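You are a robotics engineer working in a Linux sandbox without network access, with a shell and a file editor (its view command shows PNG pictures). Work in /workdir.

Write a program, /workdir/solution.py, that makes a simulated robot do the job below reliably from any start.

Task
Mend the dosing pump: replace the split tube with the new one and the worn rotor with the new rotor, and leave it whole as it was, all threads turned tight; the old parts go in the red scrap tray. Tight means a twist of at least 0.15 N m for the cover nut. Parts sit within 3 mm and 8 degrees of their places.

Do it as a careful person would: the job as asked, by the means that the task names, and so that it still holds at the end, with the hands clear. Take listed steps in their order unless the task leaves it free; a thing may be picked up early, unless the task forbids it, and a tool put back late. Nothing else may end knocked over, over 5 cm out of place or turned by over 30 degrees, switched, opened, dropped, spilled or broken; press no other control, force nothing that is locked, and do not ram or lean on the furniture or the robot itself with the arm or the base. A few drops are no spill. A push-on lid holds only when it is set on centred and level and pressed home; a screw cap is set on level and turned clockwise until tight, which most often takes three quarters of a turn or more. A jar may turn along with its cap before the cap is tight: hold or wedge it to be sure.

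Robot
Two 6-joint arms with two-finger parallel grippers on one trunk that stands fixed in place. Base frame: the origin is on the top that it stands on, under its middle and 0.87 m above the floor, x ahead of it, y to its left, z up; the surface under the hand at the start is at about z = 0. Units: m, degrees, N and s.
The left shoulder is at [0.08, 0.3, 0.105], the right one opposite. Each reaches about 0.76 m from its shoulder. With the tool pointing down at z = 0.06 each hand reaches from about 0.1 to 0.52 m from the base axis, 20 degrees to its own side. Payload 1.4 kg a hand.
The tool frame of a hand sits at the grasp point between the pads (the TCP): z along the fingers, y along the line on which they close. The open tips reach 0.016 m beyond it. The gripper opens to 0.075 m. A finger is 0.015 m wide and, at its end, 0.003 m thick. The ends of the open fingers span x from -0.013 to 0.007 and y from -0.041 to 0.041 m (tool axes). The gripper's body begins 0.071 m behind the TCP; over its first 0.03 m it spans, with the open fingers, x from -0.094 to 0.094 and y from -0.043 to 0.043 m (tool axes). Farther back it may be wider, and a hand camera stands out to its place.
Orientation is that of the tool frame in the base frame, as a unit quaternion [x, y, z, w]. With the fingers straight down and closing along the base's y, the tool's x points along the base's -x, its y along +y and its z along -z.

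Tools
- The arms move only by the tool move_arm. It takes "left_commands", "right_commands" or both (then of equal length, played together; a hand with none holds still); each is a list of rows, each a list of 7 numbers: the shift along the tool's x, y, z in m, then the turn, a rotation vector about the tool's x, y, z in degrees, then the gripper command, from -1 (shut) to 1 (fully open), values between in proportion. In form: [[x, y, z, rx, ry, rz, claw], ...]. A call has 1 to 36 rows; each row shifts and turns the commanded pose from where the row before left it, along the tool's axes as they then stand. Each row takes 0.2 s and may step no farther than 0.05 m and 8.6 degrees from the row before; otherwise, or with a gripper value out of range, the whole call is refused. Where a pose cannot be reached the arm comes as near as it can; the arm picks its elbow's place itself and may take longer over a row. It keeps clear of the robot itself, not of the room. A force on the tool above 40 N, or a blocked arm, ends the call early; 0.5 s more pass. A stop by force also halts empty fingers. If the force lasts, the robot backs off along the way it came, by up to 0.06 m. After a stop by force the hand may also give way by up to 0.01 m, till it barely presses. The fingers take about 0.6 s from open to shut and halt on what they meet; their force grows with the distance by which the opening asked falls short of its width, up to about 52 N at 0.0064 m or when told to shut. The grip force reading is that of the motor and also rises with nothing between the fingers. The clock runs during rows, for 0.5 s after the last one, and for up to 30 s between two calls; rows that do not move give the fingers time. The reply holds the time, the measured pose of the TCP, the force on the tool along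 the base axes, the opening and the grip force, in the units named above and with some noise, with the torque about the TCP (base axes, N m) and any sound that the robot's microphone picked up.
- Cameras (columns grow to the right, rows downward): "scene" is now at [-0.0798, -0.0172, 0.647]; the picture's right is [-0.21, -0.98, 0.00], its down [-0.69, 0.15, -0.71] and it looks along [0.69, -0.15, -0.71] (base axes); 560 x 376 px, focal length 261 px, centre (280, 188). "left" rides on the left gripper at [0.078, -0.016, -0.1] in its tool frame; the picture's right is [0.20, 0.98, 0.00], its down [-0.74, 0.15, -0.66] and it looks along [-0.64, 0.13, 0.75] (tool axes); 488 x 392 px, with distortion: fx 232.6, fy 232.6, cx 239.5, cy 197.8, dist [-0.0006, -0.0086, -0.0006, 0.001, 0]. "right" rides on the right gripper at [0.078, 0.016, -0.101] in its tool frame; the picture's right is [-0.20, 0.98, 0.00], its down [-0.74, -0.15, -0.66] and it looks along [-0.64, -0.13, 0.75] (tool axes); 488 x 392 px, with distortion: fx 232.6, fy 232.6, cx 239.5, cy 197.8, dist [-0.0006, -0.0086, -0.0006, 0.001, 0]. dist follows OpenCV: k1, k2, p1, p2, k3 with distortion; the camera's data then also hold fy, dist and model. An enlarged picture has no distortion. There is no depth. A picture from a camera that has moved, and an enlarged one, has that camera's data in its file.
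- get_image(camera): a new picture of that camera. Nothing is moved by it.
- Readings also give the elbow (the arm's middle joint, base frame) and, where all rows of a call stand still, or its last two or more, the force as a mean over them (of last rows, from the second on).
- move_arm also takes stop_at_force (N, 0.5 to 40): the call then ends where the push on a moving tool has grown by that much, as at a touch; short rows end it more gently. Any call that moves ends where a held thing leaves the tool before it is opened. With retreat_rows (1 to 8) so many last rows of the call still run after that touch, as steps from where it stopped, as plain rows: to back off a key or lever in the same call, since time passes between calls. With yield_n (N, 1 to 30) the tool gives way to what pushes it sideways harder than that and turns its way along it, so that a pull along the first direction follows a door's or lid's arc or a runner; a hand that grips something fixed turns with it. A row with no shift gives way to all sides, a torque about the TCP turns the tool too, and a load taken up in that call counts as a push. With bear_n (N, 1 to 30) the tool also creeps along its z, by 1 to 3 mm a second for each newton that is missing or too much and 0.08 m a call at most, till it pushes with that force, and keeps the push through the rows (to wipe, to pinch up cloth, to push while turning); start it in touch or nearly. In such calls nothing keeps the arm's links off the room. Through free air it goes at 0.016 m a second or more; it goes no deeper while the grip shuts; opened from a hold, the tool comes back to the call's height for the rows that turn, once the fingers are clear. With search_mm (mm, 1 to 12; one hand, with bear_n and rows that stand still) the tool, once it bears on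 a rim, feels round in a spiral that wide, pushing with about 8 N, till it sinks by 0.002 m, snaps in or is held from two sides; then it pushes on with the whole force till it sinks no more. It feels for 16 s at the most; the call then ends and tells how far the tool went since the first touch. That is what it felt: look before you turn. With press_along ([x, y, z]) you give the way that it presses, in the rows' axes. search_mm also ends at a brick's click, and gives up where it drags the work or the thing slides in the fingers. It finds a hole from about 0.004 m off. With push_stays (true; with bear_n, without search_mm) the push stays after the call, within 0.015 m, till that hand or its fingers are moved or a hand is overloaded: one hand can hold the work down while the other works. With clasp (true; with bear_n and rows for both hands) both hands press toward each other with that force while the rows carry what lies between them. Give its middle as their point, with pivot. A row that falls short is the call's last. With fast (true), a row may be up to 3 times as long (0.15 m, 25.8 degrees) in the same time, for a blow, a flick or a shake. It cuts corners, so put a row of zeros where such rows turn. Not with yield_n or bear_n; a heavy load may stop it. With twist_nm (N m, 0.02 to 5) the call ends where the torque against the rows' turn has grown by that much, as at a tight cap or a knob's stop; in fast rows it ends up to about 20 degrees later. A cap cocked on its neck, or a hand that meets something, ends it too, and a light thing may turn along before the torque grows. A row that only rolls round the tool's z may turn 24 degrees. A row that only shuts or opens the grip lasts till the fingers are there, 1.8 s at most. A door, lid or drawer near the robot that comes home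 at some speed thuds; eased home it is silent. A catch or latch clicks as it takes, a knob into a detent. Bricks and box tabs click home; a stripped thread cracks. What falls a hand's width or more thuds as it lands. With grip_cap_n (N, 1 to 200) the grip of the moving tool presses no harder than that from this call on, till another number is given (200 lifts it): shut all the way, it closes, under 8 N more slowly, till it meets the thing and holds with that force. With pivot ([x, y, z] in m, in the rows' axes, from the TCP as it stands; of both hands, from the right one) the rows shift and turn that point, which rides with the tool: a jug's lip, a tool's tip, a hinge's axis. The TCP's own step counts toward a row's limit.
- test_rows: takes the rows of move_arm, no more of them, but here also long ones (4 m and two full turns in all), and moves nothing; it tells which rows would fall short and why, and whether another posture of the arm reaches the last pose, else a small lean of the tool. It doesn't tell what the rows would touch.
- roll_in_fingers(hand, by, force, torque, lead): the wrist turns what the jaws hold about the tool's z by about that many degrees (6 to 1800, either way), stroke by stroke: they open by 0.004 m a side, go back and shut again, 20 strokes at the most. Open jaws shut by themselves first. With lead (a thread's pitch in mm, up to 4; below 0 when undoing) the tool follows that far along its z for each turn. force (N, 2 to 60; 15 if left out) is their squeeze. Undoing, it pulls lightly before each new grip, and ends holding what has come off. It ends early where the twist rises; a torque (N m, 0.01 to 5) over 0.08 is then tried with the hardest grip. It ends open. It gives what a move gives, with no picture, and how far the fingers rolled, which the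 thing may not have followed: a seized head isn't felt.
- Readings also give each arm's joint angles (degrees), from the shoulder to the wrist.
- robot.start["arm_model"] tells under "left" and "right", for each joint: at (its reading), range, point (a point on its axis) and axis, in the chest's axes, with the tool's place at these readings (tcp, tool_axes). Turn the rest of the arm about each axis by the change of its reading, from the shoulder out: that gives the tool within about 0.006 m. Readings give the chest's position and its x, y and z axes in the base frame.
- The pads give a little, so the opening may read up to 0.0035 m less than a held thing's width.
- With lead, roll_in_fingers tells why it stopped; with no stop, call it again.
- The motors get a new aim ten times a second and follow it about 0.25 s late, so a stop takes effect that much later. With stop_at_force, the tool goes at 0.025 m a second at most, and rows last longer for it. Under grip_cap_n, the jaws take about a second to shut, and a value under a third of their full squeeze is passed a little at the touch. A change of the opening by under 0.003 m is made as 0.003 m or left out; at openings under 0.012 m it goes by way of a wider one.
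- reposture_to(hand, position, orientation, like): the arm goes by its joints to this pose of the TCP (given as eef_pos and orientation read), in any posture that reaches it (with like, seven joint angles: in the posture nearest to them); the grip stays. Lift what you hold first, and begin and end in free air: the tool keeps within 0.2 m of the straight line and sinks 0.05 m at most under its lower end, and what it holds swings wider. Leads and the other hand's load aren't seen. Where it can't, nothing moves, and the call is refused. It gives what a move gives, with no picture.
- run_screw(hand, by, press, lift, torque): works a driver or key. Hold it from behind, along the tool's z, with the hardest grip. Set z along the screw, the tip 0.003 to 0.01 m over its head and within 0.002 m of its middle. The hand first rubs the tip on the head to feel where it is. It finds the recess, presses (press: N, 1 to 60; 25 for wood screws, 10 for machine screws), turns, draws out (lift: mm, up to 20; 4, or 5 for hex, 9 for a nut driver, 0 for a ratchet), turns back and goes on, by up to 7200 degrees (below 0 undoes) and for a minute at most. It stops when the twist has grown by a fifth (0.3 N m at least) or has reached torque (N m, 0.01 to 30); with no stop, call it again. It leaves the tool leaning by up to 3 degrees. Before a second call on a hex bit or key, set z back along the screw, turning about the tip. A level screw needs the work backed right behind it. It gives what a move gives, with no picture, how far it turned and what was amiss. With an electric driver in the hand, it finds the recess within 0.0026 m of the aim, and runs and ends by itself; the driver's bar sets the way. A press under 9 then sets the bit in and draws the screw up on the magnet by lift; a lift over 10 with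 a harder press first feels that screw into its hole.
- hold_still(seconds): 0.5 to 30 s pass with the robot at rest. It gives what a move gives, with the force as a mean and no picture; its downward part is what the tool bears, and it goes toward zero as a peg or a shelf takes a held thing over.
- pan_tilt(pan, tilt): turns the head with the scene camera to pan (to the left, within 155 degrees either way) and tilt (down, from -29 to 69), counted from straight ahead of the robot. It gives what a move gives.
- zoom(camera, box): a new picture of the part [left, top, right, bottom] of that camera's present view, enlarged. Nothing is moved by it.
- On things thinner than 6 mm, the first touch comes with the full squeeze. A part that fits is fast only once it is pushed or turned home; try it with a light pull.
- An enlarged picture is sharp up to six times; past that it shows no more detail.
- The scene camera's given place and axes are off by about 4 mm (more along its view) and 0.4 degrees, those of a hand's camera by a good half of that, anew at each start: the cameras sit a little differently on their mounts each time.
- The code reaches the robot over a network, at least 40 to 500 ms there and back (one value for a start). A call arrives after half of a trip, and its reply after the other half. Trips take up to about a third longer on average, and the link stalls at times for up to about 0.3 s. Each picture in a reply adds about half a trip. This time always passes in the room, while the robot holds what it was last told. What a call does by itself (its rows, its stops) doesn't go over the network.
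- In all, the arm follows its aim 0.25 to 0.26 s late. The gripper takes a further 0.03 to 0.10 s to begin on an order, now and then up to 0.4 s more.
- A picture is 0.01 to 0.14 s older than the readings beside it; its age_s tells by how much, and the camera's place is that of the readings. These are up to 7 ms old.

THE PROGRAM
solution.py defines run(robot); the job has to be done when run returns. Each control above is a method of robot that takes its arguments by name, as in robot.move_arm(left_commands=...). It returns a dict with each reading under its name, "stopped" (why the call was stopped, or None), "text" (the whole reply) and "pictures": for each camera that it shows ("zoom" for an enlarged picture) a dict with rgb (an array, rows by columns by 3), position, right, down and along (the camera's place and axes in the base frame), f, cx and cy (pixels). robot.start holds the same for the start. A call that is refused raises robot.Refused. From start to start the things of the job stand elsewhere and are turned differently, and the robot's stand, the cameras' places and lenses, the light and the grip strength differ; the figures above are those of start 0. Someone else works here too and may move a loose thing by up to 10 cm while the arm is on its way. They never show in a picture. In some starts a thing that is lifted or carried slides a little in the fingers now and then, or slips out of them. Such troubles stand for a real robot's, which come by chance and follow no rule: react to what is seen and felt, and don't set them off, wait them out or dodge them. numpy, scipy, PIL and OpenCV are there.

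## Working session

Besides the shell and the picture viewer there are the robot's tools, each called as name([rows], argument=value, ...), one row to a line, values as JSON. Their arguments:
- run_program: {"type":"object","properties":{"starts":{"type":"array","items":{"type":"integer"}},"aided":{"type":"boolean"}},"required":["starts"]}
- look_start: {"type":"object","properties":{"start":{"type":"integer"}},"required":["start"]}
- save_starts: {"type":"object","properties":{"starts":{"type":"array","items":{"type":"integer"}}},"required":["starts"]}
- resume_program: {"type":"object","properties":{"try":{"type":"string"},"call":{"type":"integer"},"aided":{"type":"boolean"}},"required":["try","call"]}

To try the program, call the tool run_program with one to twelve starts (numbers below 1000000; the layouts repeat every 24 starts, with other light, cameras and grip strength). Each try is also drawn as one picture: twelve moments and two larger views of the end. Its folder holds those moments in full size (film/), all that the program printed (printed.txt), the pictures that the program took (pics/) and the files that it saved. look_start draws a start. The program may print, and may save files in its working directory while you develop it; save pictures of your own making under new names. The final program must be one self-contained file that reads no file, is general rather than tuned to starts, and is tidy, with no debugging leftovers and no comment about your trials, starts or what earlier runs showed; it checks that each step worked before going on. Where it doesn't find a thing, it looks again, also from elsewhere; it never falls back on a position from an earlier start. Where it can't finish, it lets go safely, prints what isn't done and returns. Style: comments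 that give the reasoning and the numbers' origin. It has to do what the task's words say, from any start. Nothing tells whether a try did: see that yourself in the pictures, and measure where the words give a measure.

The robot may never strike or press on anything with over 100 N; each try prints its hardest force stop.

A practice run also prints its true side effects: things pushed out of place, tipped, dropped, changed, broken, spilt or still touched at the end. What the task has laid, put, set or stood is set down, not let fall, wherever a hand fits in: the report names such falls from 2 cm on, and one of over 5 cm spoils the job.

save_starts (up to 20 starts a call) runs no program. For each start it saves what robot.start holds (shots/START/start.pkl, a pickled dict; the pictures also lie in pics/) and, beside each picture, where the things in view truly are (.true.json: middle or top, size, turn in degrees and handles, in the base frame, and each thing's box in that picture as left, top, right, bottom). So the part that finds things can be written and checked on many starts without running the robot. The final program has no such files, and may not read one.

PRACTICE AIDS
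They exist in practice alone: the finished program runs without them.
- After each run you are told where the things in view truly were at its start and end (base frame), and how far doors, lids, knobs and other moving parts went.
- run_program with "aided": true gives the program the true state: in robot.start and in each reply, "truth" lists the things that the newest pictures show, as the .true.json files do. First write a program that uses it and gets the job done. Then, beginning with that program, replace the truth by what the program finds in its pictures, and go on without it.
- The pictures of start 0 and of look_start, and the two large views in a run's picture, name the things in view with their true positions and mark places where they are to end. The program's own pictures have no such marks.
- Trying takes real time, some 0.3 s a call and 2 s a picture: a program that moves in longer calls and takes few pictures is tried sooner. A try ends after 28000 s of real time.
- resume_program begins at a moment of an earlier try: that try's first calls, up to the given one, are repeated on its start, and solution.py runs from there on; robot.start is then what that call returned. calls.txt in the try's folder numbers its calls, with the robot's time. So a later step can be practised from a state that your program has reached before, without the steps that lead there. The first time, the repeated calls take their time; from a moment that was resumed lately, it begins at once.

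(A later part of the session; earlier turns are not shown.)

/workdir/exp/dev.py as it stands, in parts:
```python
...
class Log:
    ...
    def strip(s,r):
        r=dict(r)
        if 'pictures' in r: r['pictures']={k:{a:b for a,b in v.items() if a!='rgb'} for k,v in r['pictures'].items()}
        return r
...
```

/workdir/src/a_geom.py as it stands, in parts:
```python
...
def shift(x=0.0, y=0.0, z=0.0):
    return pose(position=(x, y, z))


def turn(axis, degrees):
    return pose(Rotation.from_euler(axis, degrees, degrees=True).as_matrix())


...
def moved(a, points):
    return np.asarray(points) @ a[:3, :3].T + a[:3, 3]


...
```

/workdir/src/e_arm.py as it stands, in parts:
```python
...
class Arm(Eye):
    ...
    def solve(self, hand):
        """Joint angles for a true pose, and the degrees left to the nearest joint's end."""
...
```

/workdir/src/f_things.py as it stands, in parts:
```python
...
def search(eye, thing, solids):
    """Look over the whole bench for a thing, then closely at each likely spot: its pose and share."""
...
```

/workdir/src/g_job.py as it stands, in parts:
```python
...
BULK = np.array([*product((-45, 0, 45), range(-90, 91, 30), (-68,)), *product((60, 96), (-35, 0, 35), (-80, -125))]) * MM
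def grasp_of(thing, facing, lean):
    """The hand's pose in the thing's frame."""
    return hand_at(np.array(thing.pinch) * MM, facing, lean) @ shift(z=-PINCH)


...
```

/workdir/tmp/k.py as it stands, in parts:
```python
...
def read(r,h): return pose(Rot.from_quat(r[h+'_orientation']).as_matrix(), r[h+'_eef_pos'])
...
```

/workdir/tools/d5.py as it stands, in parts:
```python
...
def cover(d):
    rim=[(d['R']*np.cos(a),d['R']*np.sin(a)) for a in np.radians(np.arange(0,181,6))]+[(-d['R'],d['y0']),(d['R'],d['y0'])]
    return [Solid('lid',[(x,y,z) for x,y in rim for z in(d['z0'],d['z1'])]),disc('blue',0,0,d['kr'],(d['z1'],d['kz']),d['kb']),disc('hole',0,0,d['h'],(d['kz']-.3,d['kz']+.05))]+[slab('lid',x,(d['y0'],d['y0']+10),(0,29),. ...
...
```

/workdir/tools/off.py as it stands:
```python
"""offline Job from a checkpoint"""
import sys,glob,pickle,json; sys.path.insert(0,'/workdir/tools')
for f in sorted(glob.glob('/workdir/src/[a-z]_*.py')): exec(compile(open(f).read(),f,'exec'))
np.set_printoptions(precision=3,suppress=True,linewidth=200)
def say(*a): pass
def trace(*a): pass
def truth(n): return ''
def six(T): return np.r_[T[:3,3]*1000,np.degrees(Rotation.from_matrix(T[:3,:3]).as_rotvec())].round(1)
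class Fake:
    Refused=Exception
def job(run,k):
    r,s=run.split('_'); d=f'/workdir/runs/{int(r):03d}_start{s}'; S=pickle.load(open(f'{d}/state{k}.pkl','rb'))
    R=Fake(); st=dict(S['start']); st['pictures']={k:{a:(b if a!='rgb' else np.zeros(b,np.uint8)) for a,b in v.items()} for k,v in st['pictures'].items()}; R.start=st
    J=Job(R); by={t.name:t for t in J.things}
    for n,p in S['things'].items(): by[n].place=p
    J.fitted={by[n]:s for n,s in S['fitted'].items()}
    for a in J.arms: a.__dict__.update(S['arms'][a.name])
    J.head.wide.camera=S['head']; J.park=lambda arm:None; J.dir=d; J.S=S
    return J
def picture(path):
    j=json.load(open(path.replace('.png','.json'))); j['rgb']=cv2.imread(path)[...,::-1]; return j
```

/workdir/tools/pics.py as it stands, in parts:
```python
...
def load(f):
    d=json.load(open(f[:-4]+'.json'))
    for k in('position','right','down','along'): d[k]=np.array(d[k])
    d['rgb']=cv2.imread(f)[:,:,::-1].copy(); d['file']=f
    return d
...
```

```bash
cd /workdir && python3 - <<'P'
import re,glob,numpy as np
rows={}
for s in range(24,36):
    L=open(f'runs/017_start{s}/out.txt').read().split('\n'); cur='';lu=None
    for l in L:
        if 'plan ' in l: w=l.split(); cur=w[3]; way=' '.join(w[4:7])
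        m=re.search(r'line up ([\d.]+) \[(.*?)\]',l)
        if m: lu=np.array(m.group(2).split(),float); first=True
        m=re.search(r'sink ([\d.]+) \[(.*?)\]',l)
        if m and first and float(m.group(1))<0.02 and not(cur=='tube' and float(m.group(1))>0):
            v=np.array(m.group(2).split(),float); first=False
            rows.setdefault((cur,m.group(1)),[]).append('%d %-13s %s %s'%(s,way,'X' if v[2]>float(m.group(1))*1000+3.5 else ' ',' '.join('%5.1f'%x for x in v)))
        m=re.search(r'pressed \[(.*?)\]',l)
        if m: rows.setdefault((cur,'pressed'),[]).append('%d %-13s   %s'%(s,way,' '.join('%5.1f'%float(x) for x in m.group(1).split())))
for k in (('tube','0.0'),('tube','pressed'),('cover','0.016'),('cover','pressed'),('nut','0.006')):
    print(k); r=rows[k]; h=(len(r)+1)//2
    for a,b in zip(r[:h],r[h:]+['']): print(a,'  |  ',b)
P
```

```text
('tube', '0.0')
24 left 0 18        -0.8   0.1  -0.2  -0.1  -0.5   0.1   |   31 left 0 6      X  -0.7  -0.4   7.7  -0.2  -0.8  -0.1
26 left 0 18         0.5  -0.4  -0.4   0.1  -0.0   0.0   |   32 left 90 18    X   0.7  -0.5  14.5   0.5  -1.6  -0.5
27 left 0 18     X   0.1   1.0  14.5   1.0  -1.1   0.1   |   32 left 90 18    X   1.8   0.1  14.2   0.5  -1.6  -0.7
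27 left 0 18     X  -0.5  -0.8   7.7   0.4  -0.6  -0.1   |   32 left 90 18    X   0.0   0.1  15.0   0.6  -1.5  -0.2
28 left 0 6         -0.6   0.1   0.8   0.3  -0.5   0.1   |   33 left 0 0      X   1.2  -0.1   8.8   0.7  -0.6   0.2
29 left 90 0        -0.4  -0.2   0.8   0.5  -0.6   0.1   |   34 left 0 12     X   1.6  -0.3  13.3   0.6  -0.9  -0.1
30 left 0 12     X   1.3   1.4  14.4   1.1  -1.3  -0.1   |   35 left 90 18    X   0.5   0.7  14.7   1.1  -1.4  -0.5
30 left 0 12     X   0.3   0.8   7.2   0.4  -1.0   0.0   |   35 left 90 18    X   1.3   0.5  14.5   0.4  -1.8  -0.3
('tube', 'pressed')
24 left 0 18        -0.5  -0.5  -0.3   0.2  -0.2   0.2   |   31 left 0 6          0.2   0.2  -0.0   0.5  -0.6  -0.5
26 left 0 18         0.5  -0.4  -0.6   0.3   0.2   0.1   |   32 left 90 18       -0.1  -0.5  -0.2  -0.3  -0.3  -0.4
27 left 0 18         0.6  -0.2   0.0   0.5  -0.2  -0.4   |   33 left 0 0          0.5  -0.7   0.3   0.4   0.3  -0.5
28 left 0 6         -0.6   0.2   0.4   0.6  -1.0   0.3   |   34 left 0 12         1.1  -0.3  -1.0   0.4  -0.1  -0.1
29 left 90 0        -0.7  -0.9   0.5   0.4  -0.6   0.2   |   35 left 90 18        0.8  -0.5   0.4  -0.4  -1.1  -0.5
30 left 0 12         0.9  -0.2  -0.3   0.8  -0.1  -0.3   |   
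('cover', '0.016')
26 right 90 18   X   0.2  -0.7  27.9   1.1   0.2  -0.0   |   33 right -250 12    -0.5  -0.1  17.1  -0.0   0.3   0.1
27 right 90 12      -0.7   0.1  15.1  -0.3  -0.0  -0.1   |   34 right 90 18   X  -0.1   1.0  28.1   1.1   0.5  -0.1
28 right -250 6     -0.3  -0.4  14.8  -0.3  -0.2  -0.4   |   34 right 90 18   X   0.7   1.5  28.3   1.1   0.8  -0.1
29 right 90 0        0.1   0.1  18.3   0.2  -0.1  -0.2   |   34 right 90 18      -0.4   0.8  19.1   0.3   0.2  -0.3
32 right 90 12      -0.0  -0.7  16.0   0.2   0.0  -0.1   |   35 right 90 0        1.4   0.2  16.3   0.2  -0.2   0.1
('cover', 'pressed')
26 right 90 18      -0.3   0.5  -0.4   0.3  -0.0   0.2   |   32 right 90 12       0.6  -0.6  -0.3   0.2   0.2  -0.0
27 right 90 12       0.1   0.8  -0.7   0.3   0.2   0.0   |   33 right -250 12    -0.5   0.7   1.2   0.0   0.6   0.1
28 right -250 6     -0.3   0.2   0.4   0.0   0.8   0.2   |   34 right 90 18      -0.2   0.4  -0.5  -0.1  -0.1  -0.3
29 right 90 0       -0.1   1.5   1.8   0.1   0.6   0.1   |   35 right 90 0       -0.3   0.5   0.1   0.2   0.1  -0.2
('nut', '0.006')
26 right 0 0         0.3  -1.8   6.2  -0.4   0.2   0.4   |   32 right 0 0        -0.3  -0.1   5.9  -0.0   0.2   0.0
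26 right 0 0        -0.0  -1.0   6.8  -0.1   0.0   0.2   |   32 right 0 0        -0.9  -0.8   6.2  -0.5   0.6   0.2
27 right 0 4     X   0.6  -0.6  12.3  -1.0  -0.1   0.1   |   32 right 0 0        -1.3  -0.6   6.5   0.0   0.7   0.3
27 right 0 4        -1.2  -0.7   6.9  -0.6   0.2  -0.1   |   32 right 0 0        -0.6  -0.7   6.6  -0.1   0.4   0.1
27 right 0 4        -0.4  -0.9   7.0  -0.7   0.2   0.1   |   33 right 60 0        0.0  -1.5   6.1  -0.2  -0.0   0.0
27 right 0 4         0.2  -1.6   7.1  -0.7   0.1   0.2   |   34 right 0 16    X   0.2  -0.6  12.1  -1.2  -0.3   0.1
28 right 40 0    X   0.2  -0.9  11.7  -1.2  -0.6  -0.3   |   34 right 0 16        0.0  -0.3   7.0  -0.6  -0.1  -0.4
29 right 60 0    X   1.3  -2.0  11.5  -0.6  -0.7  -0.1   |   35 right 0 0     X   0.2   0.2  11.4  -0.4  -0.1  -0.2
```

```bash
cd /workdir && python3 - <<'P'
import re,pickle,numpy as np
for s,part in ((32,'tube'),(34,'cover'),(28,'nut')):
    d=f'runs/017_start{s}'; L=pickle.load(open(d+'/log.pkl','rb')); cur=''
    for l in open(d+'/out.txt'):
        if 'plan ' in l: cur=l.split()[3]
        m=re.search(r'\[(\d+)\|.*sink ([\d.]+) \[(.*?)\]',l)
        if m and cur==part and np.array(m.group(3).split(),float)[2]>float(m.group(2))*1000+3.5:
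            t=int(m.group(1)); print(s,l.strip(),[(i,n,r['time'],len([v for k,v in kw.items() if 'comm' in k][0])) for i,(n,kw,r) in enumerate(L) if n=='move_arm' and t-2<=r['time']<t+2]); break
P
cat > solution.py <<'P'
import numpy as np
from scipy.spatial.transform import Rotation
def run(robot):
    st=robot.start; side='left' if st['left_finger_force']>st['right_finger_force'] else 'right'
    def show(r):
        t={x['name']:x for x in r.get('truth',[])}
        extra=[l for l in r['text'].split('\n') if not l.startswith(('time:','left_','right_','chest ','head pan','taken','stops so far')) and 'joints allow a turn' not in l and 'of its own' not in l]
        print(r['time'],r[side+'_eef_pos'],r[side+'_ft_force'],r['stopped'],extra,[(t[n]['centre'],t[n]['yaw']) for n in ('dosing pump',) if n in t])
    R=Rotation.from_quat(st[side+'_orientation']).as_matrix(); down=(R.T@[0,0,-1]).tolist()
    mv=lambda rows,**k: robot.move_arm(**{side+'_commands':rows},**k)
    show(st)
    show(mv([[*(-0.006*np.array(down)),0,0,0,-1]]))
    for _ in range(2): show(mv([[0,0,0,0,0,0,-1]]*3,bear_n=6,search_mm=4,press_along=down))
P
```

```text
32 [385|517] sink 0.0 [ 0.7 -0.5 14.5  0.5 -1.6 -0.5] 0.02 [-0.6 -1.5 10.2] [(222, 'move_arm', 383.0, 1), (223, 'move_arm', 385.1, 6), (224, 'move_arm', 386.3, 2)]
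34 [505|729] sink 0.016 [-0.1  1.  28.1  1.1  0.5 -0.1] 0.012 [-0.1  0.9  5.2] [(391, 'move_arm', 503.7, 1), (392, 'move_arm', 505.3, 5), (393, 'move_arm', 506.1, 1)]
28 [471|726] sink 0.006 [ 0.2 -0.9 11.7 -1.2 -0.6 -0.3] 0.0107 [-0.3  0.4  6. ] [(358, 'move_arm', 469.6, 1), (359, 'move_arm', 471.0, 4), (360, 'move_arm', 471.9, 1)]
```

resume_program(try="017_start32", call=223, aided=true)

```text
start 32: the program ran to its end; ended at 415 s after 3 calls; force stops 0; side effects: pump tube is still touched; picture: runs/018_start32/film.png
truly, at the start (base frame, m): dosing pump middle [0.279, -0.047, 0.051], turned -79.0 degrees; new tube middle [0.417, 0.203, 0.021], turned -135.0 degrees; new rotor middle [0.291, 0.249, 0.016], turned -109.0 degrees; pump cover middle [0.289, -0.045, 0.069], turned -79.0 degrees; cover nut middle [0.285, -0.046, 0.1], turned -79.0 degrees; split tube middle [0.269, -0.049, 0.063], turned -79.0 degrees; worn rotor middle [0.285, -0.046, 0.058], turned -79.0 degrees; red scrap tray top [0.432, -0.296, 0.004], turned -91.0 degrees; scrap tray middle [0.432, -0.296, 0.016], turned -91.0 degrees; spares tray middle [0.358, 0.22, 0.006], turned -91.0 degrees; pump leaflet middle [0.7, 0.027, 0.133], turned -96.0 degrees
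truly, at the end (base frame, m): dosing pump middle [0.279, -0.047, 0.051], turned -79.0 degrees; new tube middle [0.265, -0.048, 0.076], turned -78.0 degrees; new rotor middle [0.291, 0.249, 0.016], turned -109.0 degrees; cover nut middle [0.272, -0.227, 0.009], turned 93.0 degrees; split tube middle [0.417, -0.296, 0.021], turned 179.0 degrees; worn rotor middle [0.489, -0.294, 0.016], turned 89.0 degrees; red scrap tray top [0.432, -0.296, 0.004], turned -91.0 degrees; scrap tray middle [0.432, -0.296, 0.016], turned -91.0 degrees; spares tray middle [0.358, 0.22, 0.006], turned -91.0 degrees
385.1 [0.2314, -0.0555, 0.0986] [-0.5, -1.1, 9.2] None [] [([0.279, -0.047, 0.051], -79.0)]
386.1 [0.2316, -0.0555, 0.0988] [-1.2, 1.6, 4.1] None [] [([0.279, -0.047, 0.051], -79.0)]
403.4 [0.2295, -0.0557, 0.0985] [-0.4, 0.2, 6.6] None ['the left tool went since the first touch: [-0.0008, 0.0002, -0.0001]'] [([0.279, -0.047, 0.051], -79.0)]
414.7 [0.2259, -0.0555, 0.0951] [0.2, 0.9, 0.0] stopped in row 3 (left hand): it sank and bears again, or is held from two sides; the commanded pose is now the measured one ['the left tool went since the first touch: [-0.0038, 0.0001, -0.0043]', 'stopped in row 3 (left hand): it sank and bears again, or is held from two sides; the commanded pose is now the measured one'] [([0.279, -0.047, 0.051], -79.0)]
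```

resume_program(try="017_start34", call=392, aided=true)

```text
start 34: the program ran to its end; ended at 531 s after 3 calls; force stops 0; side effects: pump cover is still touched; picture: runs/019_start34/film.png
truly, at the start (base frame, m): dosing pump middle [0.391, -0.026, 0.051], turned -70.0 degrees; new tube middle [0.349, 0.217, 0.021], turned 57.0 degrees; new rotor middle [0.477, 0.201, 0.016], turned 110.0 degrees; pump cover middle [0.401, -0.022, 0.069], turned -70.0 degrees; cover nut middle [0.396, -0.023, 0.1], turned -70.0 degrees; split tube middle [0.381, -0.029, 0.063], turned -70.0 degrees; worn rotor middle [0.396, -0.023, 0.058], turned -70.0 degrees; red scrap tray top [0.345, -0.255, 0.004], turned -79.0 degrees; spares tray middle [0.378, 0.231, 0.006], turned -84.0 degrees; scrap tray middle [0.345, -0.255, 0.016], turned -79.0 degrees; pump leaflet middle [0.717, 0.068, 0.133], turned -101.0 degrees
truly, at the end (base frame, m): dosing pump middle [0.391, -0.025, 0.051], turned -70.0 degrees; new tube middle [0.381, -0.03, 0.063], turned -70.0 degrees; new rotor middle [0.396, -0.024, 0.058], turned 111.0 degrees; pump cover middle [0.401, -0.022, 0.069], turned -69.0 degrees; cover nut middle [0.494, -0.122, 0.009], turned 49.0 degrees; split tube middle [0.33, -0.258, 0.021], turned -169.0 degrees; worn rotor middle [0.406, -0.242, 0.016], turned 101.0 degrees; red scrap tray top [0.345, -0.255, 0.004], turned -79.0 degrees; scrap tray middle [0.345, -0.255, 0.016], turned -79.0 degrees; spares tray middle [0.378, 0.231, 0.006], turned -84.0 degrees; pump leaflet middle [0.717, 0.068, 0.133], turned -101.0 degrees
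505.3 [0.3943, -0.0233, 0.1254] [0.8, -0.7, 6.3] None [] [([0.391, -0.025, 0.051], -70.0)]
506.1 [0.3945, -0.0234, 0.1255] [-1.7, -0.5, 0.2] None [] [([0.391, -0.025, 0.051], -70.0)]
513.3 [0.3934, -0.0209, 0.0976] [-0.2, 0.6, -0.4] stopped in row 3 (right hand): it sank and bears again, or is held from two sides; the commanded pose is now the measured one ['the right tool went since the first touch: [-0.0009, 0.0019, -0.0285]', 'stopped in row 3 (right hand): it sank and bears again, or is held from two sides; the commanded pose is now the measured one'] [([0.391, -0.025, 0.051], -70.0)]
530.7 [0.3918, -0.0199, 0.0963] [1.1, 0.1, 7.5] None ['the right tool went since the first touch: [-0.0003, -0.0003, -0.0001]'] [([0.391, -0.025, 0.051], -70.0)]
```

resume_program(try="017_start28", call=359, aided=true)

```text
start 28: the program ran to its end; ended at 506 s after 3 calls; force stops 0; side effects: pump knob is still touched; picture: runs/020_start28/film.png
truly, at the start (base frame, m): dosing pump middle [0.275, -0.027, 0.051], turned -119.0 degrees; new tube middle [0.376, 0.24, 0.021], turned 33.0 degrees; new rotor middle [0.282, 0.341, 0.016], turned 8.0 degrees; pump cover middle [0.284, -0.033, 0.069], turned -119.0 degrees; cover nut middle [0.28, -0.03, 0.1], turned -119.0 degrees; split tube middle [0.266, -0.022, 0.063], turned -119.0 degrees; worn rotor middle [0.28, -0.03, 0.058], turned -119.0 degrees; red scrap tray top [0.389, -0.263, 0.004], turned -79.0 degrees; scrap tray middle [0.389, -0.263, 0.016], turned -79.0 degrees; spares tray middle [0.31, 0.241, 0.006], turned -81.0 degrees; pump leaflet middle [0.756, -0.059, 0.133], turned -72.0 degrees
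truly, at the end (base frame, m): dosing pump middle [0.275, -0.027, 0.051], turned -119.0 degrees; new tube middle [0.267, -0.022, 0.063], turned -119.0 degrees; new rotor middle [0.281, -0.03, 0.058], turned 61.0 degrees; pump cover middle [0.285, -0.032, 0.069], turned -119.0 degrees; cover nut middle [0.281, -0.03, 0.106], turned -42.0 degrees; split tube middle [0.373, -0.269, 0.021], turned -169.0 degrees; worn rotor middle [0.446, -0.256, 0.016], turned 102.0 degrees; red scrap tray top [0.389, -0.263, 0.004], turned -79.0 degrees; spares tray middle [0.31, 0.241, 0.006], turned -81.0 degrees; scrap tray middle [0.389, -0.263, 0.016], turned -79.0 degrees
471.0 [0.2825, -0.0281, 0.1268] [-0.1, 0.9, 5.1] None [] [([0.275, -0.027, 0.051], -119.0)]
471.9 [0.2822, -0.0292, 0.1234] [-2.4, -1.6, -1.4] None [] [([0.275, -0.027, 0.051], -119.0)]
489.3 [0.2809, -0.0283, 0.1199] [0.0, -1.2, 6.9] None ['the right tool went since the first touch: [-0.0002, -0.0001, -0.0017]'] [([0.275, -0.027, 0.051], -119.0)]
506.1 [0.2806, -0.0283, 0.1198] [-1.0, 1.1, 8.4] None ['the right tool went since the first touch: [-0.0002, 0.0, 0.0]'] [([0.275, -0.027, 0.051], -119.0)]
```

```bash
cd /workdir/tools && cat > lf.py <<'P'
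from off import *
for s in range(24,36):
    L=pickle.load(open(f'../runs/017_start{s}/log.pkl','rb'))
    t=[t for t in L[0][2]['truth'] if 'leaflet' in t['name']]
    if t:
        t=t[0]; T=shift(*t['centre'])@turn('z',t['yaw']); c=moved(T,[(a*t['size'][0]/2,b*t['size'][1]/2,0) for a in(-1,1) for b in (-1,1)]); print(s,t['size'],c[c[:,0].argmin(),:2],end=' | ')
J=job('17_30',7); h=J.cover.place@grasp_of(J.cover,90,12); P=moved(h,BULK); d=np.linalg.norm(P[:,:2]-J.right.foot[:2],axis=1); print('\n',J.right.foot,d.min(),P[d.argmin()],h[:3,3],J.right.solve(h))
P
python3 lf.py
```

```text
24 [0.42, 0.193, 0.265] [ 0.631 -0.145] | 25 [0.42, 0.193, 0.265] [ 0.596 -0.104] | 26 [0.42, 0.193, 0.265] [0.644 0.083] | 27 [0.42, 0.193, 0.265] [ 0.584 -0.179] | 28 [0.42, 0.193, 0.265] [0.599 0.111] | 29 [0.42, 0.193, 0.265] [ 0.637 -0.103] | 30 [0.42, 0.193, 0.265] [0.623 0.242] | 31 [0.42, 0.193, 0.265] [0.569 0.073] | 32 [0.42, 0.193, 0.265] [ 0.582 -0.172] | 33 [0.42, 0.193, 0.265] [0.584 0.202] | 34 [0.42, 0.193, 0.265] [ 0.582 -0.12 ] | 35 [0.42, 0.193, 0.265] [ 0.576 -0.147] | 
 [ 0.06  -0.3    0.064] 0.04228522424717368 [ 0.102 -0.296  0.154] [ 0.219 -0.287  0.049] (array([  6.274, -24.345, 138.862,  54.119,  92.17 ,   0.432]), 33.880942722534876)
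```

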